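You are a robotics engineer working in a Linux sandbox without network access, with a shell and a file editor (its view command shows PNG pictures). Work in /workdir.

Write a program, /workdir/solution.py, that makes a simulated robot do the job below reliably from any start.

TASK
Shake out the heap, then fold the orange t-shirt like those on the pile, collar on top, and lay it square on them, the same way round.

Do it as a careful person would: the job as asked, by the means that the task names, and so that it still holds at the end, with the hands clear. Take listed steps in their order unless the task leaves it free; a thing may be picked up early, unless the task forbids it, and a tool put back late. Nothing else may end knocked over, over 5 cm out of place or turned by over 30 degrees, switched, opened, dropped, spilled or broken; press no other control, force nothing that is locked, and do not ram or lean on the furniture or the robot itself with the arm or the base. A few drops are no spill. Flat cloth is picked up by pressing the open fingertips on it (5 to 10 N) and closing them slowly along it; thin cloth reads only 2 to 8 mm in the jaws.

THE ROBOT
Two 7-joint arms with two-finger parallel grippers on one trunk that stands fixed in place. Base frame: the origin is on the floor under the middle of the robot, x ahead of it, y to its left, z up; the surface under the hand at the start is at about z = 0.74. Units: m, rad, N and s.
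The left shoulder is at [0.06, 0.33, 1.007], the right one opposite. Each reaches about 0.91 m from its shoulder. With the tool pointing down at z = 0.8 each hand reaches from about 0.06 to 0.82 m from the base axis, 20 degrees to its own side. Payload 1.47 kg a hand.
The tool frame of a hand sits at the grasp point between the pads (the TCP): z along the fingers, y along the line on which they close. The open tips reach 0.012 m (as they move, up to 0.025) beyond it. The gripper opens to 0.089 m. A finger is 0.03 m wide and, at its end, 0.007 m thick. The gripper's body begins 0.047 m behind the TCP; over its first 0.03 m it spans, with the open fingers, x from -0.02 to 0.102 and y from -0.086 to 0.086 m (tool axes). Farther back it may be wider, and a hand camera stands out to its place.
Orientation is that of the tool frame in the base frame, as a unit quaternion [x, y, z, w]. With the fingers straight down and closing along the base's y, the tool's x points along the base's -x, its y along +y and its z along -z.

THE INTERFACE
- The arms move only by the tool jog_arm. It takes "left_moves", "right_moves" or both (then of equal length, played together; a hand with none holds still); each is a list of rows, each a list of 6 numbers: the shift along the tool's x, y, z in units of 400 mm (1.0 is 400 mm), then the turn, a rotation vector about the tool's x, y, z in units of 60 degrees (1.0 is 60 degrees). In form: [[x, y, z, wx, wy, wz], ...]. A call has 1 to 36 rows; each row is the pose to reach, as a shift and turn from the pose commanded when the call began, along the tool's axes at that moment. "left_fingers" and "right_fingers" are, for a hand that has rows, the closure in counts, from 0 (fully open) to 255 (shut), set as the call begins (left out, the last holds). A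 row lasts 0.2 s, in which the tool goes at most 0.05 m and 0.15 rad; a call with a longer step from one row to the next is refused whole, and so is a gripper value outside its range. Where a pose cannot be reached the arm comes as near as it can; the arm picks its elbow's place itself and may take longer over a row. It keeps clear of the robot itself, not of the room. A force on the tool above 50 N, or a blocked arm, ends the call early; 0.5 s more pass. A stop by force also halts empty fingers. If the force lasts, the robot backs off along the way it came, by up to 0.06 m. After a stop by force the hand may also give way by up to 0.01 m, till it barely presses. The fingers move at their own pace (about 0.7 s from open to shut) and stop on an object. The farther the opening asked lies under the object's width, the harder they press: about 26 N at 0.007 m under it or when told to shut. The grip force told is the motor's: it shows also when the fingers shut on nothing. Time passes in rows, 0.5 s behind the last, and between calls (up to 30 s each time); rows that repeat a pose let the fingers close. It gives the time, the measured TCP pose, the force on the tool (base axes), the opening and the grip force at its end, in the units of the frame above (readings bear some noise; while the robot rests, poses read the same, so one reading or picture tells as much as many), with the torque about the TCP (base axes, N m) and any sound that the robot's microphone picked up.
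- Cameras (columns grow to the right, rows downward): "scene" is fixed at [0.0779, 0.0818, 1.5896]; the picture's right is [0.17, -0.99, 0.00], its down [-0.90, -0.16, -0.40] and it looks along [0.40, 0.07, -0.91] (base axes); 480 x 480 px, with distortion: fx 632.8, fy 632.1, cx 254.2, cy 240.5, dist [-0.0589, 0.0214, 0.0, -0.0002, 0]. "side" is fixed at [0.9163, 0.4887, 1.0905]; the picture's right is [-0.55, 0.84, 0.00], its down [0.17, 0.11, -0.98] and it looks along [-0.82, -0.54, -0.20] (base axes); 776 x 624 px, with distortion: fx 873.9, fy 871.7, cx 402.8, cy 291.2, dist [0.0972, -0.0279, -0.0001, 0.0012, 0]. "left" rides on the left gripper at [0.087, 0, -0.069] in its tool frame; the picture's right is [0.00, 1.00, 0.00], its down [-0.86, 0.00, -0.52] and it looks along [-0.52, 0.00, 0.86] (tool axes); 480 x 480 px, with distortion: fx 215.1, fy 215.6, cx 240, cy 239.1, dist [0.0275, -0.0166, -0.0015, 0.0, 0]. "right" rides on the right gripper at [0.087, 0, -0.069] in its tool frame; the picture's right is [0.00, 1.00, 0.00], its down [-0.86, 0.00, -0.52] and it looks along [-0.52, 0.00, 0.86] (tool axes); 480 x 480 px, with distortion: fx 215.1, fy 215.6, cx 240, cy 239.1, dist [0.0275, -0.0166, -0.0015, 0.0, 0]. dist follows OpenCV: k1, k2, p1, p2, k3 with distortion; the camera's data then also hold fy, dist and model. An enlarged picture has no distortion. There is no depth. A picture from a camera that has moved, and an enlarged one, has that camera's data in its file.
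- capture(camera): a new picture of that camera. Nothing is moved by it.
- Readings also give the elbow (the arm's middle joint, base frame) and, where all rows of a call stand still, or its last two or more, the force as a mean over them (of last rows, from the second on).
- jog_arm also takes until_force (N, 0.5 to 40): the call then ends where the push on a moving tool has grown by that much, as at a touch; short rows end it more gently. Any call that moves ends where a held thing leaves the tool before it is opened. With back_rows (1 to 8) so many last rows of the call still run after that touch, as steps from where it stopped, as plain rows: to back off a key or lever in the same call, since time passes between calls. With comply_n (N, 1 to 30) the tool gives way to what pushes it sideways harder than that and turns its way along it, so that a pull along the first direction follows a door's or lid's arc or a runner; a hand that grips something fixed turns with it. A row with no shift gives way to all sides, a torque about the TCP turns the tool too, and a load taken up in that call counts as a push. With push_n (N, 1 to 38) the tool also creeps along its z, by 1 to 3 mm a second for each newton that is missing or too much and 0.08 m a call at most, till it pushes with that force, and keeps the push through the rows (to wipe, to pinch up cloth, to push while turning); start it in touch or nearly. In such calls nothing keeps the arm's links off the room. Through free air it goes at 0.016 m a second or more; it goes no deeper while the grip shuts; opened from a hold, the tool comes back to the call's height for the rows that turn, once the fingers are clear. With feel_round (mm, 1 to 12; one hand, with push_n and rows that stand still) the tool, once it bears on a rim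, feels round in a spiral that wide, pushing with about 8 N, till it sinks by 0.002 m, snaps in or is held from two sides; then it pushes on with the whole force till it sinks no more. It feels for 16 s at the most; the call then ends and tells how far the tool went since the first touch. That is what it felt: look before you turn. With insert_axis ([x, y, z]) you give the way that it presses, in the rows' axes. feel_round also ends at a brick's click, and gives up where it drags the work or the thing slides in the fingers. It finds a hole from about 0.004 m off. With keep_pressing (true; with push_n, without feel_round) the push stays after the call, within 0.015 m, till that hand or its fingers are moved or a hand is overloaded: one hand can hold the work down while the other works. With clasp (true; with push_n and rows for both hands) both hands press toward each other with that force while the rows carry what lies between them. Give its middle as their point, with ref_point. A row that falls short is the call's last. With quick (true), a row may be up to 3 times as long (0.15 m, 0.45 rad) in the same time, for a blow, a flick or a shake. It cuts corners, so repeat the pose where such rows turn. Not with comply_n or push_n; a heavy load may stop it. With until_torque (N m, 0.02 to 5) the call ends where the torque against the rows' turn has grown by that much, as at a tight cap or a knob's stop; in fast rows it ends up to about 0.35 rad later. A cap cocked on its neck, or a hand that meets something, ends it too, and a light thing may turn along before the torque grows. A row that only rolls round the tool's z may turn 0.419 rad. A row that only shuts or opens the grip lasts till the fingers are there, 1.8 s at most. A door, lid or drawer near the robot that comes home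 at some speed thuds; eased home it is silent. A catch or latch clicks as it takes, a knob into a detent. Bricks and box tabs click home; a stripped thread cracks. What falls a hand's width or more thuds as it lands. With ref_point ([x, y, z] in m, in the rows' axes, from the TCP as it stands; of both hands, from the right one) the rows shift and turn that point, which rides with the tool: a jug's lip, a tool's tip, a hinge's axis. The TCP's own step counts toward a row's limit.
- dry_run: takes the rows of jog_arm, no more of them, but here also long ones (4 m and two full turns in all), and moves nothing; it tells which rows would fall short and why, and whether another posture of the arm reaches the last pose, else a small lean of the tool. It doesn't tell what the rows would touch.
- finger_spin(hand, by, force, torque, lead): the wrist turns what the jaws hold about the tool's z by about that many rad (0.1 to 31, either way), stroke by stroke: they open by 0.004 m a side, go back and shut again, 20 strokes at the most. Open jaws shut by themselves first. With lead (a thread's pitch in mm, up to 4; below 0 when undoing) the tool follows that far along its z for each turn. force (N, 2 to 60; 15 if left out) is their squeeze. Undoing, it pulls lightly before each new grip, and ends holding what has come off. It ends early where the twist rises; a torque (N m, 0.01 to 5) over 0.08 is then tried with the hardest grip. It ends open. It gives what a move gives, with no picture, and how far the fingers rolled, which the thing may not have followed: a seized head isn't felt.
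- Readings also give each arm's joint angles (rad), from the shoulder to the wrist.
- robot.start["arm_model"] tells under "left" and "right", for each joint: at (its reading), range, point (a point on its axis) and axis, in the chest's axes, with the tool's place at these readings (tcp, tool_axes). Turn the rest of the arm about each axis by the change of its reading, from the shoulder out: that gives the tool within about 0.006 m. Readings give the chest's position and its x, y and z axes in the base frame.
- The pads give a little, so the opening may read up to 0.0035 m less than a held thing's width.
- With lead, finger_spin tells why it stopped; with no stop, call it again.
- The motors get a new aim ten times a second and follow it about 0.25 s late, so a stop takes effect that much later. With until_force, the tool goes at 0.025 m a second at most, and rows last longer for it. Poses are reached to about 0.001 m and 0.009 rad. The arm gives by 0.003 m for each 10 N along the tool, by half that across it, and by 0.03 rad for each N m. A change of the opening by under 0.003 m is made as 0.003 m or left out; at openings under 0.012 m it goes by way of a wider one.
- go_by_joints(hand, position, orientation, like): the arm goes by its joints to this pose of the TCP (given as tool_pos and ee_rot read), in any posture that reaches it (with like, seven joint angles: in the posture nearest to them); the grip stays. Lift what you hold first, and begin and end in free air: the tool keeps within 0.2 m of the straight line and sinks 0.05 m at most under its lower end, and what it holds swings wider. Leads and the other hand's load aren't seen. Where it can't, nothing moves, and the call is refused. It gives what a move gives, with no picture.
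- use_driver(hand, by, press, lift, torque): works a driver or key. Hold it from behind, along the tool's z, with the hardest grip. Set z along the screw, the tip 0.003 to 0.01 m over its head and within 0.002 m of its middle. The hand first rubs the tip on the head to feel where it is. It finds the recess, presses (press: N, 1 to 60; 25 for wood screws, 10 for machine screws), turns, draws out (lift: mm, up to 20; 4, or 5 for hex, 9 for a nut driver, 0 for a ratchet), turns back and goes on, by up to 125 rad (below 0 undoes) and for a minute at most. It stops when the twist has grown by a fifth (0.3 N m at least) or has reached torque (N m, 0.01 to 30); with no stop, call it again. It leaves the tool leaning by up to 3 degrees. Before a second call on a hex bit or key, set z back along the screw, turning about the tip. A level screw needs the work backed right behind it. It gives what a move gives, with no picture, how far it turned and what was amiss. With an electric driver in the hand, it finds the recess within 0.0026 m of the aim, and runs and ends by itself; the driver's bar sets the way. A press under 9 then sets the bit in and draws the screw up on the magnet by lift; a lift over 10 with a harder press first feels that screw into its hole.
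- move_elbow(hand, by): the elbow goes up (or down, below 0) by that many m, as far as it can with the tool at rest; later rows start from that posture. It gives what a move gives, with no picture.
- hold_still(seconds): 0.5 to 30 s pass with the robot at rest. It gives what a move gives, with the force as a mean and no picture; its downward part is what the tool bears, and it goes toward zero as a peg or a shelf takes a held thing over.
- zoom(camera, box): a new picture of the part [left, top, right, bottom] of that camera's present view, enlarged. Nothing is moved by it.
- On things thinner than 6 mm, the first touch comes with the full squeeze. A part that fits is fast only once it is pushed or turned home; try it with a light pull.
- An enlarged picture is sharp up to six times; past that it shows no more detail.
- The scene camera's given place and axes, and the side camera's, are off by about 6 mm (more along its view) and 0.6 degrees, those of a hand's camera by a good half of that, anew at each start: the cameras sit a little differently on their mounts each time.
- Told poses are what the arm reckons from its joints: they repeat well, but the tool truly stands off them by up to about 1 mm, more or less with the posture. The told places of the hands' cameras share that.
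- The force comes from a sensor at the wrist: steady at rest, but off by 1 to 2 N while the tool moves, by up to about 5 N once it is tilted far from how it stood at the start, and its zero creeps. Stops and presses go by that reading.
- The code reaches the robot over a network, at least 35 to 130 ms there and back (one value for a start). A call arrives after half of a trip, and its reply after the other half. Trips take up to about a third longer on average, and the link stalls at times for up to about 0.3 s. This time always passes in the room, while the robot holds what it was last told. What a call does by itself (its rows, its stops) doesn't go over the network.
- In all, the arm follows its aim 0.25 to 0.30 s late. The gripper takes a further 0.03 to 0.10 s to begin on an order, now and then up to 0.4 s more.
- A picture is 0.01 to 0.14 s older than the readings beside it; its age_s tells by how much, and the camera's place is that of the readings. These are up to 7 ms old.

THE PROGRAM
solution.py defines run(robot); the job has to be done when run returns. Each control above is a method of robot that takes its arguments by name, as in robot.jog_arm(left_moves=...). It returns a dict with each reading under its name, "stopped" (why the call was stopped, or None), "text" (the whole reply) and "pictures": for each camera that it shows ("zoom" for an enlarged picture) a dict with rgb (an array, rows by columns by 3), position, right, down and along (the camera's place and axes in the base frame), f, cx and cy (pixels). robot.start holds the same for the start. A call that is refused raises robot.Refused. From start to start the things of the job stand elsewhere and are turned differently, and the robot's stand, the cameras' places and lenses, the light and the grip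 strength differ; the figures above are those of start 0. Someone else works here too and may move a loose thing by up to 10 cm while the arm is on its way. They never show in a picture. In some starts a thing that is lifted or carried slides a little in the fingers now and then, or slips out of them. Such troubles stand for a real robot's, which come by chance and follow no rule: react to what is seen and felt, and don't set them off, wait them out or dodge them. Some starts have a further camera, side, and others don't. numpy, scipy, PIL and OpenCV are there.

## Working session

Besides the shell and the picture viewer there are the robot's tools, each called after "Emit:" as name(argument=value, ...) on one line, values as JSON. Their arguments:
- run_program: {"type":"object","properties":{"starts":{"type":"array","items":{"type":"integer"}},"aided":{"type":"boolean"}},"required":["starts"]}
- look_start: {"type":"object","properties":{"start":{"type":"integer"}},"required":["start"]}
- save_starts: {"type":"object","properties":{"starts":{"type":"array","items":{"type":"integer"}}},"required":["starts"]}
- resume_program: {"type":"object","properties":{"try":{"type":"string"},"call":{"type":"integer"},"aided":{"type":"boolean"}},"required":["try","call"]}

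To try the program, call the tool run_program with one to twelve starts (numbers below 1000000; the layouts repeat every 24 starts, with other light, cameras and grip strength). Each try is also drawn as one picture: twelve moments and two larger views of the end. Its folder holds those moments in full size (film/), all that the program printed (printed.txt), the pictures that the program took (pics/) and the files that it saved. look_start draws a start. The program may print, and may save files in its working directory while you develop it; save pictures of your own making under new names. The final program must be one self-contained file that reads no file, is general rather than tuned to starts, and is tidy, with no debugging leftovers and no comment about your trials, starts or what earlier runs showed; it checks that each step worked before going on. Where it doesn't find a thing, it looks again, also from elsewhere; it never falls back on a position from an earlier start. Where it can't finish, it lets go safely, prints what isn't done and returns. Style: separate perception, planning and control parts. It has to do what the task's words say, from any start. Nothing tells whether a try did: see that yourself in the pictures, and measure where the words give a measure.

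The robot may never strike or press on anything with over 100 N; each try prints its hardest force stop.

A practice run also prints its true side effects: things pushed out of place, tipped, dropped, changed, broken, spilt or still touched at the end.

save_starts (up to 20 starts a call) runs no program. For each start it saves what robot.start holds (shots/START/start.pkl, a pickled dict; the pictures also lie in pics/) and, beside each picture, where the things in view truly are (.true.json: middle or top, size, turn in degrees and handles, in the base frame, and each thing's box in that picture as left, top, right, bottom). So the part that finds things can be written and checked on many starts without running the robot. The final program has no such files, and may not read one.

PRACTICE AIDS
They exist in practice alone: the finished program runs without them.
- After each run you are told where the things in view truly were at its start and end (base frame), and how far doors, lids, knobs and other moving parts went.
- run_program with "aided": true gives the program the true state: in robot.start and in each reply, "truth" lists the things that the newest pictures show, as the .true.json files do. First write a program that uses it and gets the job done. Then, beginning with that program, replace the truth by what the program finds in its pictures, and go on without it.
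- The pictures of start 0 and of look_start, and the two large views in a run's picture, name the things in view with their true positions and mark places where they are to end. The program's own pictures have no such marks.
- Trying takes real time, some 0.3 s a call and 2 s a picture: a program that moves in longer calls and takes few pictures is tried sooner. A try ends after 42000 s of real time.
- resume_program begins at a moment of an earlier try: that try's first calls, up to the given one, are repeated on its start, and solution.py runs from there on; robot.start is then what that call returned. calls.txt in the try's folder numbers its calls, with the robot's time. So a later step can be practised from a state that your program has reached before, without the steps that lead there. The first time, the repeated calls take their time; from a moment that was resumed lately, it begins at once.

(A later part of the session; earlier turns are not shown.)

```bash
cd /workdir && for s in 22 0 4; do echo == $s; cut -c1-260 runs/007_start$s/log.txt; done
```

```text
== 22
#1 [2.0|3s] joints right[0.33, -0.037, -0.305, 1.916, -0.014, 1.26, -2.887] l:[0.373, 0.116, 1.047] F[-0.1, -0.1, -0.1] g88.8 q7 -2.5 r:[0.528, -0.323, 1.0] F[0.1, 0.0, 0.1] g88.8 q7 -2.9 
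#2 [5.1|9s] joints left[0.457, 0.838, -0.005, 0.894, 0.141, 1.122, -0.44] l:[0.724, -0.027, 0.95] F[0.3, 0.0, -0.3] g88.8 q7 -0.4 r:[0.528, -0.323, 1.0] F[-0.1, 0.2, 0.1] g88.8 q7 -2.9 
#3 [7.5|23s] pinch down l:[0.724, -0.087, 0.745] F[0.5, -0.3, 4.8] g40.8 q7 -0.4 r:[0.527, -0.172, 0.741] F[-1.0, 0.1, 5.9] g40.4 q7 -2.6 
#4 [10.4|99s] pinch shut l:[0.724, -0.087, 0.745] F[0.3, -0.8, 3.4] g3.2 q7 -0.4 r:[0.527, -0.172, 0.741] F[0.2, 0.9, 5.1] g4.0 q7 -2.6 
#5 [13.1|178s] up l:[0.6, 0.055, 1.14] F[0.8, -1.9, -1.4] g3.2 q7 0.5 r:[0.6, -0.335, 1.14] F[-0.6, 1.6, -0.4] g4.0 q7 -2.8 
#6 [15.0|235s] shake l:[0.6, 0.055, 1.14] F[0.7, -1.5, -1.1] g3.2 q7 0.5 r:[0.6, -0.335, 1.14] F[-0.4, 1.3, -0.4] g4.0 q7 -2.8 
   TRUTH  [0.606, -0.156, 1.057] [[0.645, -0.286, 0.872], [0.611, -0.002, 0.881], [0.588, 0.062, 1.127], [0.618, -0.342, 1.146]] neck [0.587, -0.157, 1.027] open 0.15 top 1.168
#7 [18.6|347s] lay l:[0.435, 0.055, 0.765] F[0.8, -1.9, -0.1] g3.2 q7 0.7 r:[0.435, -0.335, 0.765] F[-0.5, 1.6, 0.2] g4.0 q7 -2.8 
#8 [19.8|392s] grip l:[0.435, 0.055, 0.765] F[0.3, -0.1, 0.1] g30.0 q7 0.7 r:[0.435, -0.335, 0.765] F[-0.2, 0.1, 0.1] g30.0 q7 -2.8 
#9 [23.8|448s] look l:[0.407, -0.006, 0.99] F[0.1, -0.1, -0.1] g88.8 q7 1.0 r:[0.419, -0.425, 0.941] F[-0.4, 0.2, 0.1] g88.8 q7 -3.1  !!right(row 12: joint 2, 7 at its end (1 is at the shoulder); short by 0.007 m and 0.07 rad)
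   TRUTH s1 [0.513, -0.146, 0.749] [[0.71, -0.28, 0.742], [0.679, 0.021, 0.751], [0.416, 0.07, 0.741], [0.444, -0.344, 0.761]] neck [0.51, -0.142, 0.742] open 0.66 top 0.785
#11 [29.5|479s] pinch down l:[0.672, 0.012, 0.741] F[0.1, 0.4, 0.9] g35.2 q7 -0.2 r:[0.701, -0.273, 0.741] F[-0.1, -0.1, 3.7] g34.8 q7 -0.2 
#12 [30.3|507s] pinch fix l:[0.672, 0.012, 0.74] F[-0.2, 0.7, 2.7] g35.6 q7 -0.2 r:[0.701, -0.273, 0.741] F[0.1, -0.5, 4.0] g34.8 q7 -0.2 
#13 [31.1|528s] pinch fix l:[0.672, 0.012, 0.739] F[-0.1, 0.6, 2.8] g35.6 q7 -0.2 r:[0.701, -0.273, 0.741] F[-0.1, -0.4, 4.0] g34.8 q7 -0.2 
#14 [31.9|545s] pinch fix l:[0.672, 0.012, 0.738] F[-0.6, 0.8, 4.2] g35.6 q7 -0.2 r:[0.701, -0.273, 0.741] F[0.1, -0.4, 4.3] g34.8 q7 -0.2 
#15 [33.5|590s] pinch shut l:[0.672, 0.012, 0.738] F[-1.1, -0.9, 4.9] g3.2 q7 -0.2 r:[0.701, -0.273, 0.741] F[-1.4, 1.1, 4.7] g2.4 q7 -0.2 
#16 [37.3|730s] up2 l:[0.54, 0.028, 1.22] F[0.2, -0.1, -0.4] g3.2 q7 0.2 r:[0.54, -0.248, 1.22] F[-0.9, -0.4, 0.2] g2.4 q7 0.2 
#17 [38.6|763s] stretch l:[0.54, 0.036, 1.22] F[0.0, -1.3, -0.4] g3.2 q7 0.2 r:[0.542, -0.256, 1.218] F[-0.9, 0.9, 0.1] g2.4 q7 0.2 stopped in row 1 (left hand): the force on the tool changed by as much as was asked; the commanded pose now li
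#18 [41.0|821s] shake l:[0.54, 0.036, 1.22] F[0.1, -1.1, -0.3] g3.2 q7 0.2 r:[0.542, -0.256, 1.218] F[-0.9, 0.9, 0.3] g2.4 q7 0.2 
   TRUTH  [0.535, -0.107, 1.006] [[0.539, -0.257, 1.22], [0.533, 0.039, 1.225], [0.528, 0.087, 0.876], [0.554, -0.284, 0.887]] neck [0.547, -0.101, 0.802] open 0.14 top 1.234
#19 [46.0|931s] lay2 l:[0.79, 0.036, 0.752] F[0.0, -1.6, 0.0] g3.2 q7 -0.5 r:[0.79, -0.256, 0.752] F[-0.5, 1.6, 0.3] g2.4 q7 -0.3 
   TRUTH  [0.585, -0.107, 0.743] [[0.788, -0.259, 0.755], [0.789, 0.041, 0.762], [0.477, 0.081, 0.687], [0.496, -0.295, 0.749]] neck [0.382, -0.103, 0.735] open 0.92 top 0.773
#20 [48.0|965s] grip l:[0.79, 0.036, 0.752] F[0.4, 0.2, -0.1] g45.2 q7 -0.5 r:[0.79, -0.256, 0.752] F[0.0, -0.2, 0.7] g44.8 q7 -0.3 
#21 [52.4|990s] look l:[0.37, -0.06, 1.16] F[0.0, 0.3, -0.1] g88.8 q7 1.2 r:[0.4, -0.53, 1.05] F[-0.4, 0.2, 0.2] g88.8 q7 1.1 
   TRUTH s2 [0.585, -0.104, 0.742] [[0.802, -0.256, 0.742], [0.804, 0.046, 0.752], [0.476, 0.08, 0.686], [0.5, -0.295, 0.749]] neck [0.383, -0.103, 0.735] open 0.92 top 0.769
L 0.4200047618777673
#23 [57.1|1025s] pinch down l:[0.768, -0.009, 0.745] F[0.5, 0.1, 0.4] g40.0 q7 0.5 r:[0.438, -0.007, 0.742] F[-0.4, 0.2, 3.7] g40.4 q7 1.6 
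#24 [57.9|1042s] pinch fix l:[0.768, -0.009, 0.744] F[0.3, 0.6, 2.5] g40.0 q7 0.5 r:[0.438, -0.007, 0.742] F[-0.5, 0.4, 3.3] g40.4 q7 1.6 
#25 [58.7|1058s] pinch fix l:[0.768, -0.009, 0.743] F[0.0, 0.7, 3.1] g40.0 q7 0.5 r:[0.438, -0.007, 0.742] F[-0.4, 0.4, 3.2] g40.4 q7 1.6 
#26 [64.7|1196s] pinch shut l:[0.768, -0.009, 0.743] F[-0.2, 0.1, 3.7] g4.0 q7 0.5 r:[0.438, -0.007, 0.742] F[-0.5, -0.4, 5.8] g4.4 q7 1.6 
#27 [69.1|1289s] up3 l:[0.72, 0.035, 1.09] F[0.2, -0.2, -0.4] g3.6 q7 1.9 r:[0.72, -0.299, 1.09] F[-0.4, 0.8, -0.4] g4.4 q7 -1.1 
   TRUTH  [0.719, -0.152, 0.98] [[0.734, 0.055, 0.853], [0.728, 0.052, 1.037], [0.694, -0.268, 0.968], [0.726, -0.236, 0.778]] neck [0.732, -0.351, 1.006] open 0.15 top 1.107
#29 [72.2|1351s] lay3 l:[0.45, 0.035, 0.762] F[0.1, -0.1, 0.1] g3.6 q7 3.0 r:[0.45, -0.299, 0.762] F[-0.4, 0.0, 0.1] g4.4 q7 -0.4 
   TRUTH  [0.545, -0.152, 0.748] [[0.649, 0.067, 0.742], [0.496, 0.062, 0.742], [0.545, -0.264, 0.742], [0.716, -0.235, 0.751]] neck [0.518, -0.356, 0.742] open 0.69 top 0.777
#30 [73.1|1366s] grip l:[0.45, 0.035, 0.762] F[0.1, 0.0, 0.0] g21.6 q7 3.0 r:[0.45, -0.299, 0.762] F[-0.5, -0.1, 0.4] g22.4 q7 -0.4 
#31 [74.2|1380s] off l:[0.415, 0.035, 0.792] F[0.4, 0.0, 0.2] g21.6 q7 2.9 r:[0.415, -0.299, 0.792] F[-0.7, -0.2, 0.2] g22.4 q7 -0.5 
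#32 [78.6|1389s] look l:[0.37, -0.082, 1.16] F[0.0, 0.1, -0.1] g88.4 q7 0.8 r:[0.4, -0.552, 1.05] F[-0.6, 0.0, -0.3] g88.8 q7 0.9 
   TRUTH s3 [0.545, -0.153, 0.747] [[0.649, 0.067, 0.742], [0.496, 0.062, 0.741], [0.545, -0.264, 0.742], [0.716, -0.235, 0.751]] neck [0.518, -0.356, 0.742] open 0.71 top 0.776
neck [0.518, -0.356, 0.742] 0.621
#34 [82.3|1402s] pinch down l:[0.621, 0.033, 0.742] F[0.7, -0.3, 0.4] g40.0 q7 1.6 r:[0.621, -0.297, 0.742] F[0.0, 0.4, 1.0] g40.4 q7 2.3 
#35 [83.1|1414s] pinch fix l:[0.621, 0.033, 0.74] F[0.3, -0.1, 0.4] g40.0 q7 1.6 r:[0.621, -0.297, 0.74] F[-0.5, 0.0, 3.1] g40.4 q7 2.3 
#36 [83.9|1425s] pinch fix l:[0.621, 0.033, 0.739] F[0.3, 0.0, 2.3] g40.0 q7 1.6 r:[0.621, -0.297, 0.74] F[-0.5, 0.1, 3.4] g40.4 q7 2.3 
#37 [84.7|1437s] pinch fix l:[0.621, 0.033, 0.738] F[-0.2, 0.1, 3.9] g40.0 q7 1.6 r:[0.621, -0.297, 0.74] F[-0.5, -0.2, 3.1] g40.4 q7 2.3 
#38 [90.7|1566s] pinch shut l:[0.621, 0.033, 0.738] F[-1.1, -0.1, 5.0] g3.6 q7 1.6 r:[0.621, -0.297, 0.74] F[-0.2, 0.9, 3.7] g4.4 q7 2.3 
#39 [93.5|1621s] up4 l:[0.471, 0.035, 0.905] F[0.1, 0.0, 0.0] g3.6 q7 1.8 r:[0.471, -0.299, 0.905] F[0.1, 0.4, -0.3] g4.4 q7 2.4 
   TRUTH  [0.471, -0.154, 0.81] [[0.474, 0.072, 0.885], [0.494, 0.064, 0.742], [0.546, -0.265, 0.741], [0.498, -0.243, 0.798]] neck [0.45, -0.354, 0.827] open 0.25 top 0.923
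#41 [95.6|1661s] lay4 l:[0.611, 0.035, 0.765] F[0.0, -0.1, 0.0] g3.6 q7 1.6 r:[0.611, -0.299, 0.765] F[-0.1, 0.5, -0.3] g4.4 q7 1.9 
   TRUTH  [0.53, -0.153, 0.75] [[0.611, 0.07, 0.742], [0.494, 0.063, 0.741], [0.546, -0.265, 0.741], [0.528, -0.241, 0.756]] neck [0.528, -0.354, 0.749] open 0.55 top 0.779
#42 [96.6|1678s] grip l:[0.611, 0.035, 0.765] F[-0.1, -0.1, 0.0] g21.6 q7 1.6 r:[0.611, -0.299, 0.765] F[0.3, 0.5, -0.1] g22.4 q7 2.0 
#43 [98.0|1699s] off l:[0.63, 0.038, 0.781] F[0.5, -0.2, 0.0] g21.6 q7 1.8 r:[0.626, -0.302, 0.781] F[0.4, -0.1, 0.4] g22.4 q7 1.8  !!left (row 2: the arm is stretched; short by 0.024 m and 0.0 rad) !!right(row 2: joint 1 at its end (1 is at the shoulder); sho
#44 [99.8|1703s] look l:[0.627, 0.039, 0.824] F[-0.4, -0.2, 0.4] g88.8 q7 1.8 r:[0.625, -0.301, 0.827] F[0.5, 0.1, 0.0] g88.8 q7 1.7  !!left (row 2: the arm is stretched; short by 0.023 m and 0.0 rad) !!right(row 2: joint 1 at its end (1 is at the shoulder); s
   TRUTH s4 [0.531, -0.154, 0.747] [[0.613, 0.07, 0.742], [0.494, 0.063, 0.741], [0.546, -0.265, 0.741], [0.527, -0.241, 0.756]] neck [0.527, -0.353, 0.742] open 0.58 top 0.771
#46 [104.3|1730s] pinch down l:[0.627, 0.039, 0.824] F[0.2, 0.2, 0.2] g88.8 q7 1.8 r:[0.528, -0.131, 0.743] F[-0.4, 0.4, 1.1] g40.4 q7 1.1 
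#47 [105.1|1743s] pinch fix l:[0.627, 0.039, 0.824] F[0.1, 0.2, 0.2] g88.8 q7 1.8 r:[0.528, -0.131, 0.742] F[-0.6, 0.6, 3.6] g40.4 q7 1.1 
#48 [107.7|1792s] pinch shut l:[0.627, 0.039, 0.824] F[0.2, 0.1, 0.2] g88.8 q7 1.8 r:[0.528, -0.131, 0.742] F[0.2, -0.7, 4.4] g3.6 q7 1.1 
#49 [109.5|1822s] up5 l:[0.627, 0.039, 0.824] F[0.0, 0.1, 0.1] g88.8 q7 1.8 r:[0.528, -0.131, 1.0] F[-0.1, 0.2, 0.2] g3.6 q7 0.9 
   TRUTH  [0.527, -0.132, 0.878] [[0.612, -0.103, 0.793], [0.498, -0.06, 0.781], [0.457, -0.12, 0.769], [0.57, -0.127, 0.794]] neck [0.508, -0.139, 0.786] open 0.17 top 1.015
#52 [115.0|1927s] lay5 l:[0.627, 0.039, 0.824] F[0.1, -0.4, 0.0] g88.8 q7 1.8 r:[0.536, -0.498, 0.821] F[-0.5, -0.4, 0.2] g3.6 q7 -0.6 
   TRUTH  [0.65, -0.511, 0.813] [[0.711, -0.464, 0.802], [0.707, -0.566, 0.795], [0.732, -0.59, 0.769], [0.74, -0.452, 0.796]] neck [0.74, -0.547, 0.793] open 0.27 top 0.845
#53 [116.8|1954s] grip l:[0.627, 0.039, 0.824] F[0.2, -0.4, -0.1] g88.8 q7 1.8 r:[0.536, -0.498, 0.821] F[-0.4, -0.2, 0.1] g27.6 q7 -0.6 
#54 [120.4|1968s] off l:[0.627, 0.039, 0.824] F[-0.1, -0.3, 0.2] g88.8 q7 1.8 r:[0.5, -0.511, 1.1] F[-0.9, 0.2, -0.1] g27.2 q7 0.2 
#55 [121.6|1970s] grip l:[0.627, 0.039, 0.824] F[0.1, -0.3, 0.2] g88.8 q7 1.8 r:[0.5, -0.511, 1.1] F[-0.3, 0.5, 0.2] g88.8 q7 0.2 
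   TRUTH s5 [0.651, -0.511, 0.812] [[0.712, -0.464, 0.801], [0.707, -0.566, 0.795], [0.731, -0.589, 0.768], [0.741, -0.452, 0.795]] neck [0.741, -0.548, 0.793] open 0.27 top 0.845
== 0
#1 [1.7|3s] joints right[0.969, -0.541, -0.232, 2.361, -0.126, 1.309, -2.4] l:[0.42, 0.333, 0.999] F[-0.1, 0.0, 0.1] g88.9 q7 -2.7 r:[0.314, -0.126, 1.0] F[-0.1, 0.1, 0.2] g88.9 q7 -2.4 
#2 [5.2|8s] joints left[0.302, -0.124, -0.047, 2.159, -0.007, 1.108, -0.311] l:[0.479, 0.222, 0.95] F[0.2, 0.1, -0.2] g88.9 q7 -0.3 r:[0.314, -0.126, 1.0] F[0.0, -0.1, -0.1] g88.9 q7 -2.4 
#3 [7.6|23s] pinch down l:[0.479, 0.162, 0.741] F[0.0, 0.1, 4.0] g40.3 q7 -0.2 r:[0.314, 0.025, 0.741] F[-0.7, 0.0, 5.0] g40.3 q7 -2.3 
#4 [10.1|90s] pinch shut l:[0.479, 0.162, 0.741] F[-0.5, -0.5, 5.0] g3.6 q7 -0.2 r:[0.314, 0.025, 0.741] F[0.0, 0.4, 5.7] g4.0 q7 -2.3 
#5 [13.0|189s] up l:[0.48, 0.265, 1.14] F[-0.2, -2.1, -0.3] g3.6 q7 0.2 r:[0.48, -0.125, 1.14] F[-0.3, 2.2, -0.6] g3.6 q7 -2.2 
#6 [14.7|252s] shake l:[0.48, 0.265, 1.14] F[0.0, -1.7, 0.0] g3.6 q7 0.2 r:[0.48, -0.125, 1.14] F[0.4, 1.7, -0.4] g3.6 q7 -2.2 
   TRUTH  [0.492, 0.056, 1.055] [[0.531, -0.076, 0.865], [0.499, 0.215, 0.877], [0.475, 0.265, 1.143], [0.5, -0.132, 1.147]] neck [0.476, 0.059, 1.034] open 0.15 top 1.166
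#7 [18.3|407s] lay l:[0.315, 0.265, 0.765] F[0.1, -1.4, 0.0] g3.6 q7 0.3 r:[0.315, -0.125, 0.765] F[0.0, 1.3, 0.1] g3.6 q7 -1.9 
#8 [19.4|446s] grip l:[0.315, 0.265, 0.765] F[0.1, -0.3, -0.1] g29.5 q7 0.3 r:[0.315, -0.125, 0.765] F[0.0, 0.0, 0.1] g29.5 q7 -1.9 
#9 [23.8|514s] look l:[0.29, 0.162, 1.076] F[-0.8, -0.2, 0.2] g88.9 q7 0.6 r:[0.372, -0.272, 0.986] F[-0.3, 0.4, 0.2] g88.6 q7 -3.1  !!right(row 18: the arm would meet the robot's body; short by 0.016 m and 0.157 rad)
   TRUTH s1 [0.397, 0.062, 0.748] [[0.603, -0.066, 0.743], [0.562, 0.237, 0.751], [0.302, 0.276, 0.751], [0.323, -0.138, 0.759]] neck [0.408, 0.071, 0.742] open 0.67 top 0.783
#11 [25.4|521s] pinch down l:[0.31, 0.167, 1.057] F[-0.9, -0.2, 0.2] g34.9 q7 0.6 r:[0.372, -0.273, 0.987] F[0.1, 0.0, 0.2] g35.3 q7 -3.1  !!right(row 1: the arm would meet the robot's body; short by 0.026 m and 0.14 rad)
#12 [26.2|524s] pinch fix l:[0.31, 0.167, 1.055] F[-0.8, -0.4, 0.3] g34.9 q7 0.6 r:[0.372, -0.273, 0.985] F[-0.3, -0.2, 0.3] g35.3 q7 -3.1 
#13 [27.1|526s] pinch fix l:[0.31, 0.167, 1.053] F[-0.9, -0.3, 0.2] g34.9 q7 0.6 r:[0.372, -0.273, 0.983] F[-0.2, 0.1, -0.1] g35.3 q7 -3.1 
#14 [28.0|528s] pinch fix l:[0.31, 0.167, 1.052] F[-0.8, -0.3, 0.2] g34.9 q7 0.6 r:[0.372, -0.273, 0.982] F[0.1, 0.1, 0.0] g35.3 q7 -3.1 
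#15 [29.6|533s] pinch shut l:[0.31, 0.167, 1.052] F[-0.7, -0.4, 0.1] g0.0 q7 0.6 r:[0.372, -0.273, 0.982] F[-0.2, -0.1, 0.0] g0.0 q7 -3.1 
#16 [30.5|537s] up2 l:[0.327, 0.173, 1.04] F[-0.6, -0.5, 0.0] g0.0 q7 0.5 r:[0.372, -0.273, 0.983] F[0.2, 0.0, 0.0] g0.0 q7 -3.1  !!right(row 1: the arm would meet the robot's body; short by 0.023 m and 0.14 rad)
#17 [32.4|541s] stretch l:[0.323, 0.203, 1.044] F[-0.6, 0.0, 0.2] g0.0 q7 0.5 r:[0.372, -0.273, 0.983] F[0.2, 0.0, -0.1] g0.0 q7 -3.1  !!right(row 1: the arm would meet the robot's body; short by 0.03 m and 0.0 rad)
#18 [33.6|545s] shake l:[0.324, 0.203, 1.015] F[-0.7, -0.3, 0.5] g0.0 q7 0.5 r:[0.371, -0.273, 0.986] F[-0.3, 0.3, 0.5] g0.0 q7 -3.1  !!right(row 2: the arm would meet the robot's body; short by 0.032 m and 0.0 rad)
   TRUTH  [0.397, 0.062, 0.748] [[0.603, -0.066, 0.743], [0.562, 0.237, 0.751], [0.302, 0.276, 0.751], [0.323, -0.138, 0.759]] neck [0.408, 0.071, 0.742] open 0.67 top 0.783
#19 [34.5|548s] lay2 l:[0.319, 0.214, 1.028] F[-1.0, -0.1, 0.6] g0.0 q7 0.5 r:[0.371, -0.273, 0.986] F[-0.2, 0.6, 0.1] g0.0 q7 -3.1  !!right(row 1: the arm would meet the robot's body; short by 0.022 m and 0.14 rad)
   TRUTH  [0.397, 0.062, 0.748] [[0.603, -0.066, 0.743], [0.562, 0.237, 0.751], [0.302, 0.276, 0.751], [0.323, -0.138, 0.759]] neck [0.408, 0.071, 0.742] open 0.67 top 0.783
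#20 [35.8|552s] grip l:[0.319, 0.214, 1.028] F[-0.8, -0.1, 0.0] g44.6 q7 0.5 r:[0.371, -0.273, 0.986] F[0.0, 0.4, 0.3] g44.6 q7 -3.1 
#21 [37.2|556s] look l:[0.315, 0.205, 1.132] F[-0.7, -0.2, 0.2] g88.9 q7 0.4 r:[0.371, -0.272, 1.086] F[-0.2, 0.2, -0.1] g88.9 q7 -3.1  !!right(row 4: the arm would meet the robot's body; short by 0.008 m and 0.122 rad)
   TRUTH s2 [0.397, 0.062, 0.748] [[0.603, -0.066, 0.743], [0.562, 0.237, 0.751], [0.302, 0.276, 0.751], [0.323, -0.138, 0.759]] neck [0.408, 0.071, 0.742] open 0.67 top 0.783
L 0.17510139919486656
#23 [38.8|562s] pinch down l:[0.334, 0.203, 1.106] F[-0.7, -0.3, 0.3] g40.0 q7 0.4 r:[0.372, -0.267, 1.082] F[-0.2, 0.0, 0.2] g40.3 q7 -3.1  !!right(row 1: the arm would meet the robot's body; short by 0.036 m and 0.122 rad)
#24 [39.6|565s] pinch fix l:[0.334, 0.203, 1.104] F[-0.8, 0.0, 0.1] g40.0 q7 0.4 r:[0.372, -0.267, 1.081] F[0.2, -0.1, -0.1] g40.3 q7 -3.1 
#25 [40.5|567s] pinch fix l:[0.334, 0.203, 1.102] F[-0.7, -0.1, 0.2] g40.0 q7 0.4 r:[0.372, -0.267, 1.079] F[0.0, 0.0, 0.5] g40.3 q7 -3.1 
#26 [41.4|570s] pinch fix l:[0.334, 0.203, 1.101] F[-0.6, -0.2, 0.2] g40.0 q7 0.4 r:[0.372, -0.267, 1.077] F[-0.1, -0.2, 0.4] g40.3 q7 -3.1 
#27 [43.1|575s] pinch shut l:[0.334, 0.203, 1.101] F[-0.6, -0.3, 0.2] g0.0 q7 0.4 r:[0.372, -0.267, 1.077] F[-0.3, -0.1, 0.5] g0.0 q7 -3.1 
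#28 [44.0|579s] up3 l:[0.351, 0.2, 1.077] F[-0.9, -0.6, 0.3] g0.0 q7 0.4 r:[0.373, -0.266, 1.076] F[-0.1, -0.1, 0.3] g0.0 q7 -3.1  !!right(row 1: the arm would meet the robot's body; short by 0.04 m and 0.14 rad)
   TRUTH  [0.397, 0.062, 0.748] [[0.603, -0.066, 0.743], [0.562, 0.237, 0.751], [0.302, 0.276, 0.751], [0.323, -0.138, 0.759]] neck [0.408, 0.071, 0.742] open 0.67 top 0.783
#30 [46.1|591s] lay3 l:[0.355, 0.202, 1.069] F[-0.7, -0.1, 0.0] g0.0 q7 1.2 r:[0.373, -0.266, 1.076] F[-0.1, 0.0, 0.5] g0.0 q7 -3.1  !!right(row 1: the arm would meet the robot's body; short by 0.02 m and 0.14 rad)
< truncated lines 101-110 >
...1.8 r:[0.412, -0.046, 0.988] F[-0.4, -0.1, 0.4] g40.0 q7 -3.1 
#39 [56.5|622s] pinch shut l:[0.41, 0.225, 0.991] F[-0.1, -0.1, -0.1] g0.0 q7 1.8 r:[0.412, -0.046, 0.988] F[-0.4, -0.1, 0.2] g0.0 q7 -3.1 
#40 [57.4|626s] up4 l:[0.418, 0.228, 0.964] F[-0.3, 0.0, -0.1] g0.0 q7 1.8 r:[0.414, -0.043, 0.983] F[-0.1, -0.1, 0.6] g0.0 q7 -3.1  !!right(row 1: joint 1, 7 at its end (1 is at the shoulder); short by 0.035 m and 0.017 rad)
   TRUTH  [0.397, 0.062, 0.748] [[0.603, -0.066, 0.743], [0.562, 0.237, 0.751], [0.302, 0.276, 0.751], [0.323, -0.138, 0.759]] neck [0.408, 0.071, 0.742] open 0.67 top 0.783
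#42 [59.4|635s] lay4 l:[0.374, 0.242, 0.89] F[0.0, 0.1, 0.1] g0.0 q7 2.2 r:[0.374, 0.117, 0.895] F[0.0, 0.2, 0.4] g0.0 q7 -3.1  !!right(row 5: joint 1, 7 at its end (1 is at the shoulder); short by 0.006 m and 0.0 rad)
   TRUTH  [0.397, 0.062, 0.748] [[0.603, -0.066, 0.743], [0.562, 0.237, 0.751], [0.302, 0.276, 0.751], [0.323, -0.138, 0.759]] neck [0.408, 0.071, 0.742] open 0.67 top 0.783
#43 [60.6|639s] grip l:[0.374, 0.242, 0.89] F[0.0, 0.0, -0.1] g22.0 q7 2.2 r:[0.374, 0.117, 0.895] F[0.1, -0.6, 0.4] g22.0 q7 -3.1 
#44 [61.5|642s] off l:[0.392, 0.242, 0.905] F[0.1, 0.2, -0.2] g22.0 q7 2.2 r:[0.382, 0.115, 0.902] F[-0.1, -0.3, 0.1] g22.0 q7 -3.1  !!right(row 1: joint 1, 7 at its end (1 is at the shoulder); short by 0.013 m and 0.0 rad)
#45 [62.9|646s] look l:[0.392, 0.241, 0.938] F[-0.1, 0.1, -0.2] g88.9 q7 2.2 r:[0.382, 0.113, 0.924] F[-0.1, -0.1, 0.1] g88.9 q7 -3.1  !!right(row 1: joint 1, 7 at its end (1 is at the shoulder); short by 0.012 m and 0.0 rad)
   TRUTH s4 [0.397, 0.062, 0.748] [[0.603, -0.066, 0.743], [0.562, 0.237, 0.751], [0.302, 0.276, 0.751], [0.323, -0.138, 0.759]] neck [0.408, 0.071, 0.742] open 0.67 top 0.783
#47 [63.9|650s] pinch down l:[0.392, 0.241, 0.938] F[-0.1, 0.0, -0.2] g88.9 q7 2.2 r:[0.381, 0.113, 0.923] F[-0.3, 0.0, 0.5] g40.3 q7 -3.1  !!right(row 1: joint 1, 7 at its end (1 is at the shoulder); short by 0.017 m and 0.122 rad)
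#48 [64.8|653s] pinch fix l:[0.392, 0.241, 0.938] F[-0.2, 0.0, -0.3] g88.9 q7 2.2 r:[0.381, 0.113, 0.921] F[-0.2, 0.2, 0.3] g40.3 q7 -3.1 
#49 [65.7|656s] pinch fix l:[0.392, 0.241, 0.938] F[-0.1, 0.0, -0.3] g88.9 q7 2.2 r:[0.381, 0.113, 0.92] F[-0.3, 0.0, -0.2] g40.3 q7 -3.1 
#50 [66.5|658s] pinch fix l:[0.392, 0.241, 0.938] F[-0.1, 0.1, -0.2] g88.9 q7 2.2 r:[0.381, 0.113, 0.918] F[-0.3, -0.1, 0.3] g40.3 q7 -3.1 
#51 [68.2|663s] pinch shut l:[0.392, 0.241, 0.938] F[-0.2, 0.1, -0.3] g88.9 q7 2.2 r:[0.381, 0.113, 0.918] F[-0.4, 0.2, 0.4] g0.0 q7 -3.1 
#52 [69.0|665s] up5 l:[0.392, 0.241, 0.938] F[-0.2, 0.0, -0.3] g88.9 q7 2.2 r:[0.381, 0.116, 0.919] F[-0.3, -0.5, 0.4] g0.0 q7 -3.1  !!right(row 1: joint 1, 7 at its end (1 is at the shoulder); short by 0.037 m and 0.0 rad)
   TRUTH  [0.397, 0.062, 0.748] [[0.603, -0.066, 0.743], [0.562, 0.237, 0.751], [0.302, 0.276, 0.751], [0.323, -0.138, 0.759]] neck [0.408, 0.071, 0.742] open 0.67 top 0.783
#55 [77.0|692s] lay5 l:[0.392, 0.241, 0.938] F[0.0, 0.0, -0.4] g88.9 q7 2.2 r:[0.404, -0.365, 0.821] F[0.3, 0.0, 0.2] g0.0 q7 -1.2 
   TRUTH  [0.397, 0.062, 0.748] [[0.603, -0.066, 0.743], [0.562, 0.237, 0.751], [0.302, 0.276, 0.751], [0.323, -0.138, 0.759]] neck [0.408, 0.071, 0.742] open 0.67 top 0.783
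#56 [79.0|698s] grip l:[0.392, 0.241, 0.938] F[0.0, 0.0, -0.2] g88.9 q7 2.2 r:[0.404, -0.365, 0.821] F[0.3, -0.3, 0.2] g28.1 q7 -1.2 
#57 [83.3|708s] off l:[0.392, 0.241, 0.938] F[-0.1, 0.2, -0.2] g88.9 q7 2.2 r:[0.367, -0.347, 1.1] F[0.2, 0.2, 0.4] g28.1 q7 2.1 
#58 [84.6|712s] grip l:[0.392, 0.241, 0.938] F[-0.2, 0.2, -0.3] g88.9 q7 2.2 r:[0.367, -0.347, 1.1] F[0.0, 0.0, 0.3] g88.9 q7 2.1 
   TRUTH s5 [0.397, 0.062, 0.748] [[0.603, -0.066, 0.743], [0.562, 0.237, 0.751], [0.302, 0.276, 0.751], [0.323, -0.138, 0.759]] neck [0.408, 0.071, 0.742] open 0.67 top 0.783
== 4
#1 [1.8|3s] joints right[0.74, -0.958, -0.398, 2.545, -0.323, 1.52, -2.639] l:[0.444, 0.13, 0.993] F[0.0, 0.2, 0.2] g88.8 q7 -2.6 r:[0.295, -0.3, 1.0] F[0.1, -0.2, -0.1] g88.8 q7 -2.6 
#2 [5.5|11s] joints left[0.658, 0.093, -0.04, 1.909, 0.002, 1.143, 0.007] l:[0.466, 0.041, 0.95] F[0.2, 0.4, 0.1] g88.8 q7 0.0 r:[0.295, -0.3, 1.0] F[0.4, -0.3, 0.0] g88.8 q7 -2.6 
#3 [7.9|27s] pinch down l:[0.466, -0.019, 0.741] F[0.0, -0.4, 2.9] g40.0 q7 0.1 r:[0.295, -0.15, 0.741] F[-1.2, 0.1, 5.1] g40.0 q7 -2.4 
#4 [8.7|45s] pinch fix l:[0.466, -0.019, 0.74] F[0.8, -0.8, 3.6] g40.0 q7 0.1 r:[0.295, -0.15, 0.741] F[-0.6, -0.1, 5.2] g40.0 q7 -2.4 
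#5 [11.3|128s] pinch shut l:[0.466, -0.019, 0.74] F[0.0, -0.4, 5.6] g2.8 q7 0.1 r:[0.295, -0.15, 0.741] F[1.0, 0.2, 6.3] g3.6 q7 -2.4 
#6 [14.1|226s] up l:[0.48, 0.105, 1.14] F[0.4, -1.3, -0.3] g2.8 q7 0.6 r:[0.48, -0.285, 1.14] F[0.0, 1.1, -0.3] g3.6 q7 -2.5 
#7 [15.5|267s] stretch l:[0.479, 0.115, 1.14] F[0.4, -2.4, -0.3] g2.8 q7 0.6 r:[0.48, -0.295, 1.141] F[-0.1, 2.7, -0.1] g3.6 q7 -2.5 stopped in row 1 (right hand): the force on the tool changed by as much as was asked; the commanded pose now l
#8 [17.1|324s] shake l:[0.479, 0.115, 1.14] F[0.9, -2.6, -0.2] g2.8 q7 0.6 r:[0.48, -0.295, 1.141] F[0.1, 2.3, -0.2] g3.6 q7 -2.5 
   TRUTH  [0.488, -0.106, 1.058] [[0.526, -0.243, 0.869], [0.504, 0.048, 0.876], [0.482, 0.116, 1.139], [0.499, -0.302, 1.148]] neck [0.465, -0.102, 1.048] open 0.16 top 1.166
#9 [20.7|465s] lay l:[0.315, 0.115, 0.765] F[0.5, -2.3, -0.1] g2.8 q7 0.9 r:[0.315, -0.295, 0.765] F[-0.1, 2.2, -0.2] g3.6 q7 -2.3 
#10 [21.9|503s] grip l:[0.315, 0.115, 0.765] F[0.1, 0.1, 0.3] g29.7 q7 0.9 r:[0.315, -0.295, 0.765] F[0.2, -0.1, -0.1] g29.7 q7 -2.3 
#11 [25.5|543s] look l:[0.298, 0.034, 1.02] F[-0.3, 0.4, 0.0] g88.8 q7 1.0 r:[0.357, -0.403, 0.959] F[0.1, 0.1, 0.3] g88.8 q7 -3.1  !!right(row 14: joint 2, 7 at its end (1 is at the shoulder); short by 0.005 m and 0.052 rad)
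   TRUTH s1 [0.393, -0.104, 0.749] [[0.599, -0.233, 0.742], [0.562, 0.07, 0.753], [0.298, 0.109, 0.741], [0.334, -0.308, 0.76]] neck [0.389, -0.106, 0.745] open 0.68 top 0.784
#13 [26.9|550s] pinch down l:[0.309, 0.035, 1.01] F[-0.1, -0.2, 0.0] g35.3 q7 1.0 r:[0.357, -0.402, 0.96] F[-0.2, 0.1, 0.1] g34.7 q7 -3.1  !!right(row 1: joint 2, 7 at its end (1 is at the shoulder); short by 0.014 m and 0.122 rad)
#14 [27.7|552s] pinch fix l:[0.309, 0.035, 1.009] F[-0.1, 0.2, 0.0] g35.3 q7 1.0 r:[0.357, -0.402, 0.958] F[-0.1, -0.2, 0.1] g34.7 q7 -3.1 
#15 [28.7|554s] pinch fix l:[0.309, 0.035, 1.007] F[-0.1, -0.1, 0.3] g35.3 q7 1.0 r:[0.357, -0.402, 0.956] F[0.1, -0.2, 0.0] g34.7 q7 -3.1 
#16 [29.6|557s] pinch fix l:[0.309, 0.035, 1.005] F[-0.1, -0.1, 0.0] g35.3 q7 1.0 r:[0.357, -0.402, 0.954] F[0.1, -0.2, 0.1] g34.7 q7 -3.1 
#17 [31.2|561s] pinch shut l:[0.309, 0.035, 1.005] F[-0.1, -0.1, 0.1] g0.0 q7 1.0 r:[0.357, -0.402, 0.954] F[-0.1, -0.1, 0.0] g0.0 q7 -3.1 
#18 [32.0|565s] up2 l:[0.32, 0.037, 1.001] F[-0.1, -0.1, 0.1] g0.0 q7 1.0 r:[0.356, -0.401, 0.955] F[0.1, -0.2, 0.5] g0.0 q7 -3.1  !!right(row 1: joint 2, 7 at its end (1 is at the shoulder); short by 0.013 m and 0.14 rad)
#19 [33.8|570s] stretch l:[0.316, 0.067, 1.004] F[0.0, 0.1, 0.1] g0.0 q7 0.9 r:[0.356, -0.402, 0.956] F[0.0, 0.0, 0.1] g0.0 q7 -3.1  !!right(row 1: joint 2, 7 at its end (1 is at the shoulder); short by 0.028 m and 0.0 rad)
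#20 [34.8|573s] shake l:[0.317, 0.067, 0.974] F[0.4, -0.5, -0.3] g0.0 q7 0.9 r:[0.356, -0.402, 0.953] F[0.6, -0.1, 0.1] g0.0 q7 -3.1  !!right(row 2: joint 2, 7 at its end (1 is at the shoulder); short by 0.028 m and 0.0 rad)
   TRUTH  [0.393, -0.104, 0.749] [[0.599, -0.233, 0.742], [0.562, 0.07, 0.753], [0.298, 0.109, 0.741], [0.334, -0.308, 0.76]] neck [0.389, -0.106, 0.745] open 0.68 top 0.784
#21 [35.6|578s] lay2 l:[0.314, 0.073, 0.984] F[-0.1, 0.0, -0.1] g0.0 q7 0.9 r:[0.354, -0.398, 0.959] F[0.1, -0.1, -0.1] g0.0 q7 -3.1  !!right(row 1: the arm would meet the robot's body; short by 0.007 m and 0.087 rad)
   TRUTH  [0.393, -0.104, 0.749] [[0.599, -0.233, 0.742], [0.562, 0.07, 0.753], [0.298, 0.109, 0.741], [0.334, -0.308, 0.76]] neck [0.389, -0.106, 0.745] open 0.68 top 0.784
#22 [36.8|581s] grip l:[0.314, 0.073, 0.984] F[0.2, 0.1, -0.1] g45.1 q7 0.9 r:[0.354, -0.398, 0.959] F[0.2, -0.2, 0.1] g44.8 q7 -3.1 
#23 [38.2|586s] look l:[0.312, 0.065, 1.092] F[0.1, 0.1, 0.0] g88.8 q7 0.9 r:[0.355, -0.401, 1.059] F[-0.2, 0.1, -0.1] g88.8 q7 -3.1  !!right(row 4: the arm would meet the robot's body; short by 0.006 m and 0.087 rad)
   TRUTH s2 [0.393, -0.104, 0.749] [[0.599, -0.233, 0.742], [0.562, 0.07, 0.753], [0.298, 0.109, 0.741], [0.334, -0.308, 0.76]] neck [0.389, -0.106, 0.745] open 0.68 top 0.784
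L 0.1930608712297756
#25 [39.6|592s] pinch down l:[0.326, 0.061, 1.074] F[-0.1, 0.1, 0.0] g40.3 q7 0.9 r:[0.357, -0.398, 1.057] F[0.0, -0.2, -0.1] g40.3 q7 -3.1  !!right(row 1: the arm would meet the robot's body; short by 0.027 m and 0.122 rad)
#26 [40.4|594s] pinch fix l:[0.326, 0.061, 1.072] F[0.2, 0.3, 0.1] g40.3 q7 0.9 r:[0.357, -0.398, 1.055] F[0.2, 0.0, 0.0] g40.3 q7 -3.1 
#27 [41.2|596s] pinch fix l:[0.326, 0.061, 1.07] F[0.0, -0.1, 0.4] g40.3 q7 0.9 r:[0.357, -0.398, 1.053] F[0.3, -0.1, 0.2] g40.3 q7 -3.1 
#28 [42.0|598s] pinch fix l:[0.326, 0.061, 1.069] F[0.0, -0.1, 0.1] g40.3 q7 0.9 r:[0.357, -0.398, 1.051] F[0.1, -0.2, 0.1] g40.3 q7 -3.1 
#29 [43.6|604s] pinch shut l:[0.326, 0.061, 1.069] F[0.0, 0.0, 0.1] g0.0 q7 0.9 r:[0.357, -0.398, 1.051] F[-0.1, -0.1, 0.3] g0.0 q7 -3.1 
#30 [44.4|608s] up3 l:[0.341, 0.055, 1.052] F[0.1, 0.0, 0.0] g0.0 q7 0.9 r:[0.357, -0.398, 1.052] F[0.0, 0.4, 0.0] g0.0 q7 -3.1  !!right(row 1: the arm would meet the robot's body; short by 0.029 m and 0.14 rad)
   TRUTH  [0.393, -0.104, 0.749] [[0.599, -0.233, 0.742], [0.562, 0.07, 0.753], [0.298, 0.109, 0.741], [0.334, -0.308, 0.76]] neck [0.389, -0.106, 0.745] open 0.68 top 0.784
#32 [50.5|631s] lay3 l:[0.442, 0.108, 0.879] F[-3.5, -1.9, -0.7] g0.0 q7 1.4 r:[0.431, -0.031, 0.877] F[-5.5, 2.1, -2.9] g0.0 q7 -0.1 stopped in row 23 (left hand): the force on the tool passed its limit at 56 N (the readings are from after the
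   TRUTH  [0.393, -0.104, 0.749] [[0.599, -0.233, 0.742], [0.562, 0.07, 0.753], [0.298, 0.109, 0.741], [0.334, -0.308, 0.76]] neck [0.389, -0.106, 0.745] open 0.68 top 0.784
#33 [52.0|636s] grip l:[0.442, 0.108, 0.879] F[-0.1, 0.1, 0.0] g22.1 q7 1.5 r:[0.431, -0.031, 0.877] F[0.0, -0.2, -0.1] g22.1 q7 -0.1 
#34 [53.1|639s] off l:[0.407, 0.108, 0.909] F[4.3, 2.5, 0.1] g22.1 q7 1.5 r:[0.396, -0.031, 0.907] F[-4.1, -2.2, -0.3] g22.1 q7 0.0 
#35 [57.5|651s] look l:[0.28, 0.07, 1.158] F[0.6, -0.1, 0.0] g88.5 q7 0.5 r:[0.396, -0.386, 1.062] F[-0.3, 0.1, 0.2] g88.8 q7 1.5 
   TRUTH s3 [0.393, -0.104, 0.749] [[0.599, -0.233, 0.742], [0.562, 0.07, 0.753], [0.298, 0.109, 0.741], [0.334, -0.308, 0.76]] neck [0.389, -0.106, 0.745] open 0.68 top 0.784
neck [0.389, -0.106, 0.745] 0.486
#37 [61.2|676s] pinch down l:[0.486, 0.083, 0.742] F[-0.9, 5.1, 3.0] g40.0 q7 1.4 r:[0.486, -0.02, 0.742] F[0.6, -6.3, 2.1] g39.5 q7 2.9 
#38 [62.0|701s] pinch fix l:[0.486, 0.083, 0.741] F[-1.1, 4.7, 2.6] g40.0 q7 1.4 r:[0.486, -0.02, 0.741] F[0.8, -6.8, 4.0] g39.5 q7 2.9 
#39 [62.8|726s] pinch fix l:[0.486, 0.083, 0.74] F[-1.2, 5.5, 3.1] g40.0 q7 1.4 r:[0.486, -0.02, 0.741] F[0.6, -6.4, 3.6] g40.0 q7 2.9 
#40 [68.8|893s] pinch shut l:[0.486, 0.083, 0.74] F[-2.1, 5.7, 4.2] g0.0 q7 1.4 r:[0.486, -0.02, 0.741] F[0.6, -6.3, 5.0] g3.9 q7 2.9 
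#41 [70.8|939s] up4 l:[0.336, 0.085, 0.905] F[0.1, 3.0, -0.2] g0.0 q7 1.7 r:[0.336, -0.022, 0.905] F[-0.5, -3.2, 0.2] g3.9 q7 3.0 
   TRUTH  [0.342, -0.084, 0.782] [[0.432, -0.004, 0.742], [0.37, 0.034, 0.825], [0.298, 0.109, 0.741], [0.357, -0.304, 0.758]] neck [0.391, -0.106, 0.744] open 0.32 top 0.915
#43 [72.9|990s] lay4 l:[0.476, 0.085, 0.765] F[0.6, 2.7, 0.4] g0.0 q7 1.6 r:[0.476, -0.022, 0.765] F[-0.4, -2.9, -0.2] g3.9 q7 2.5 
   TRUTH  [0.37, -0.084, 0.755] [[0.438, -0.004, 0.742], [0.441, -0.001, 0.742], [0.298, 0.109, 0.741], [0.359, -0.303, 0.758]] neck [0.392, -0.106, 0.742] open 0.38 top 0.794
#44 [74.1|1012s] grip l:[0.476, 0.085, 0.765] F[0.3, 3.4, -0.2] g22.1 q7 1.6 r:[0.476, -0.022, 0.765] F[-0.1, -3.2, -0.2] g22.1 q7 2.5 
#45 [74.9|1023s] off l:[0.493, 0.086, 0.779] F[-0.5, 1.7, -0.8] g22.1 q7 1.6 r:[0.492, -0.022, 0.778] F[0.5, -1.8, 0.9] g22.1 q7 2.6  !!right(row 1: joint 1 at its end (1 is at the shoulder); short by 0.003 m and 0.0 rad)
#46 [76.4|1028s] look l:[0.493, 0.085, 0.847] F[-0.2, 1.6, 0.0] g88.8 q7 1.6 r:[0.492, -0.024, 0.812] F[-0.1, -1.7, -0.1] g88.8 q7 2.6  !!right(row 2: joint 1 at its end (1 is at the shoulder); short by 0.034 m and 0.0 rad)
   TRUTH s4 [0.369, -0.084, 0.754] [[0.438, -0.004, 0.742], [0.441, -0.001, 0.742], [0.298, 0.109, 0.741], [0.359, -0.303, 0.758]] neck [0.392, -0.106, 0.742] open 0.38 top 0.792
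#48 [77.8|1034s] pinch down l:[0.493, 0.085, 0.847] F[-3.9, 6.9, 0.4] g88.8 q7 1.6 r:[0.49, -0.02, 0.811] F[3.9, -7.2, -0.5] g59.6 q7 2.6  !!right(row 1: joint 1 at its end (1 is at the shoulder); short by 0.006 m and 0.052 rad)
#49 [78.7|1036s] pinch fix l:[0.493, 0.085, 0.847] F[-3.4, 6.7, -0.5] g88.8 q7 1.6 r:[0.49, -0.02, 0.809] F[3.0, -7.0, 0.4] g59.6 q7 2.6 
#50 [79.4|1038s] pinch fix l:[0.493, 0.085, 0.847] F[-3.4, 6.7, -1.5] g88.8 q7 1.6 r:[0.49, -0.02, 0.808] F[3.2, -7.1, 1.3] g59.6 q7 2.6 
#51 [80.2|1040s] pinch fix l:[0.493, 0.085, 0.847] F[-2.5, 6.1, -2.2] g88.8 q7 1.6 r:[0.49, -0.02, 0.806] F[2.4, -6.5, 2.3] g59.6 q7 2.5 
#52 [81.8|1044s] pinch shut l:[0.493, 0.085, 0.847] F[-3.3, 6.8, -1.8] g88.8 q7 1.6 r:[0.49, -0.02, 0.806] F[3.5, -7.1, 1.8] g0.0 q7 2.5 
#53 [82.6|1046s] up5 l:[0.493, 0.085, 0.847] F[-4.7, 10.8, 3.7] g88.8 q7 1.6 r:[0.486, -0.016, 0.816] F[4.9, -11.0, -3.9] g0.0 q7 2.6  !!right(row 1: joint 1 at its end (1 is at the shoulder); short by 0.028 m and 0.0 rad)
   TRUTH  [0.369, -0.084, 0.754] [[0.438, -0.004, 0.742], [0.441, -0.001, 0.742], [0.298, 0.109, 0.741], [0.359, -0.303, 0.758]] neck [0.392, -0.106, 0.742] open 0.38 top 0.792
#56 [86.4|1057s] lay5 l:[0.493, 0.085, 0.847] F[-0.2, -0.3, 0.1] g88.8 q7 1.6 r:[0.524, -0.307, 0.962] F[0.0, 0.0, 0.0] g0.0 q7 3.1  !!right(row 14: joint 3, 7 at its end (1 is at the shoulder); short by 0.025 m and 0.14 rad)
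   TRUTH  [0.369, -0.084, 0.754] [[0.438, -0.004, 0.742], [0.441, -0.001, 0.742], [0.298, 0.109, 0.741], [0.359, -0.303, 0.758]] neck [0.392, -0.106, 0.742] open 0.38 top 0.792
#57 [87.4|1060s] grip l:[0.493, 0.085, 0.847] F[-0.1, -0.3, -0.1] g88.8 q7 1.6 r:[0.524, -0.307, 0.962] F[0.1, 0.1, 0.0] g28.0 q7 3.1 
#58 [90.7|1068s] off l:[0.493, 0.085, 0.847] F[0.2, -0.1, 0.0] g88.8 q7 1.6 r:[0.404, -0.408, 1.077] F[-0.3, -0.3, 0.2] g28.0 q7 3.1  !!right(row 13: the arm would meet the robot's body; short by 0.005 m and 0.035 rad)
#59 [91.9|1070s] grip l:[0.493, 0.085, 0.847] F[0.0, -0.2, -0.2] g88.8 q7 1.6 r:[0.404, -0.408, 1.077] F[0.1, -0.3, 0.0] g88.5 q7 3.1 
   TRUTH s5 [0.369, -0.084, 0.754] [[0.438, -0.004, 0.742], [0.441, -0.001, 0.742], [0.298, 0.109, 0.741], [0.359, -0.303, 0.758]] neck [0.392, -0.106, 0.742] open 0.38 top 0.792
```

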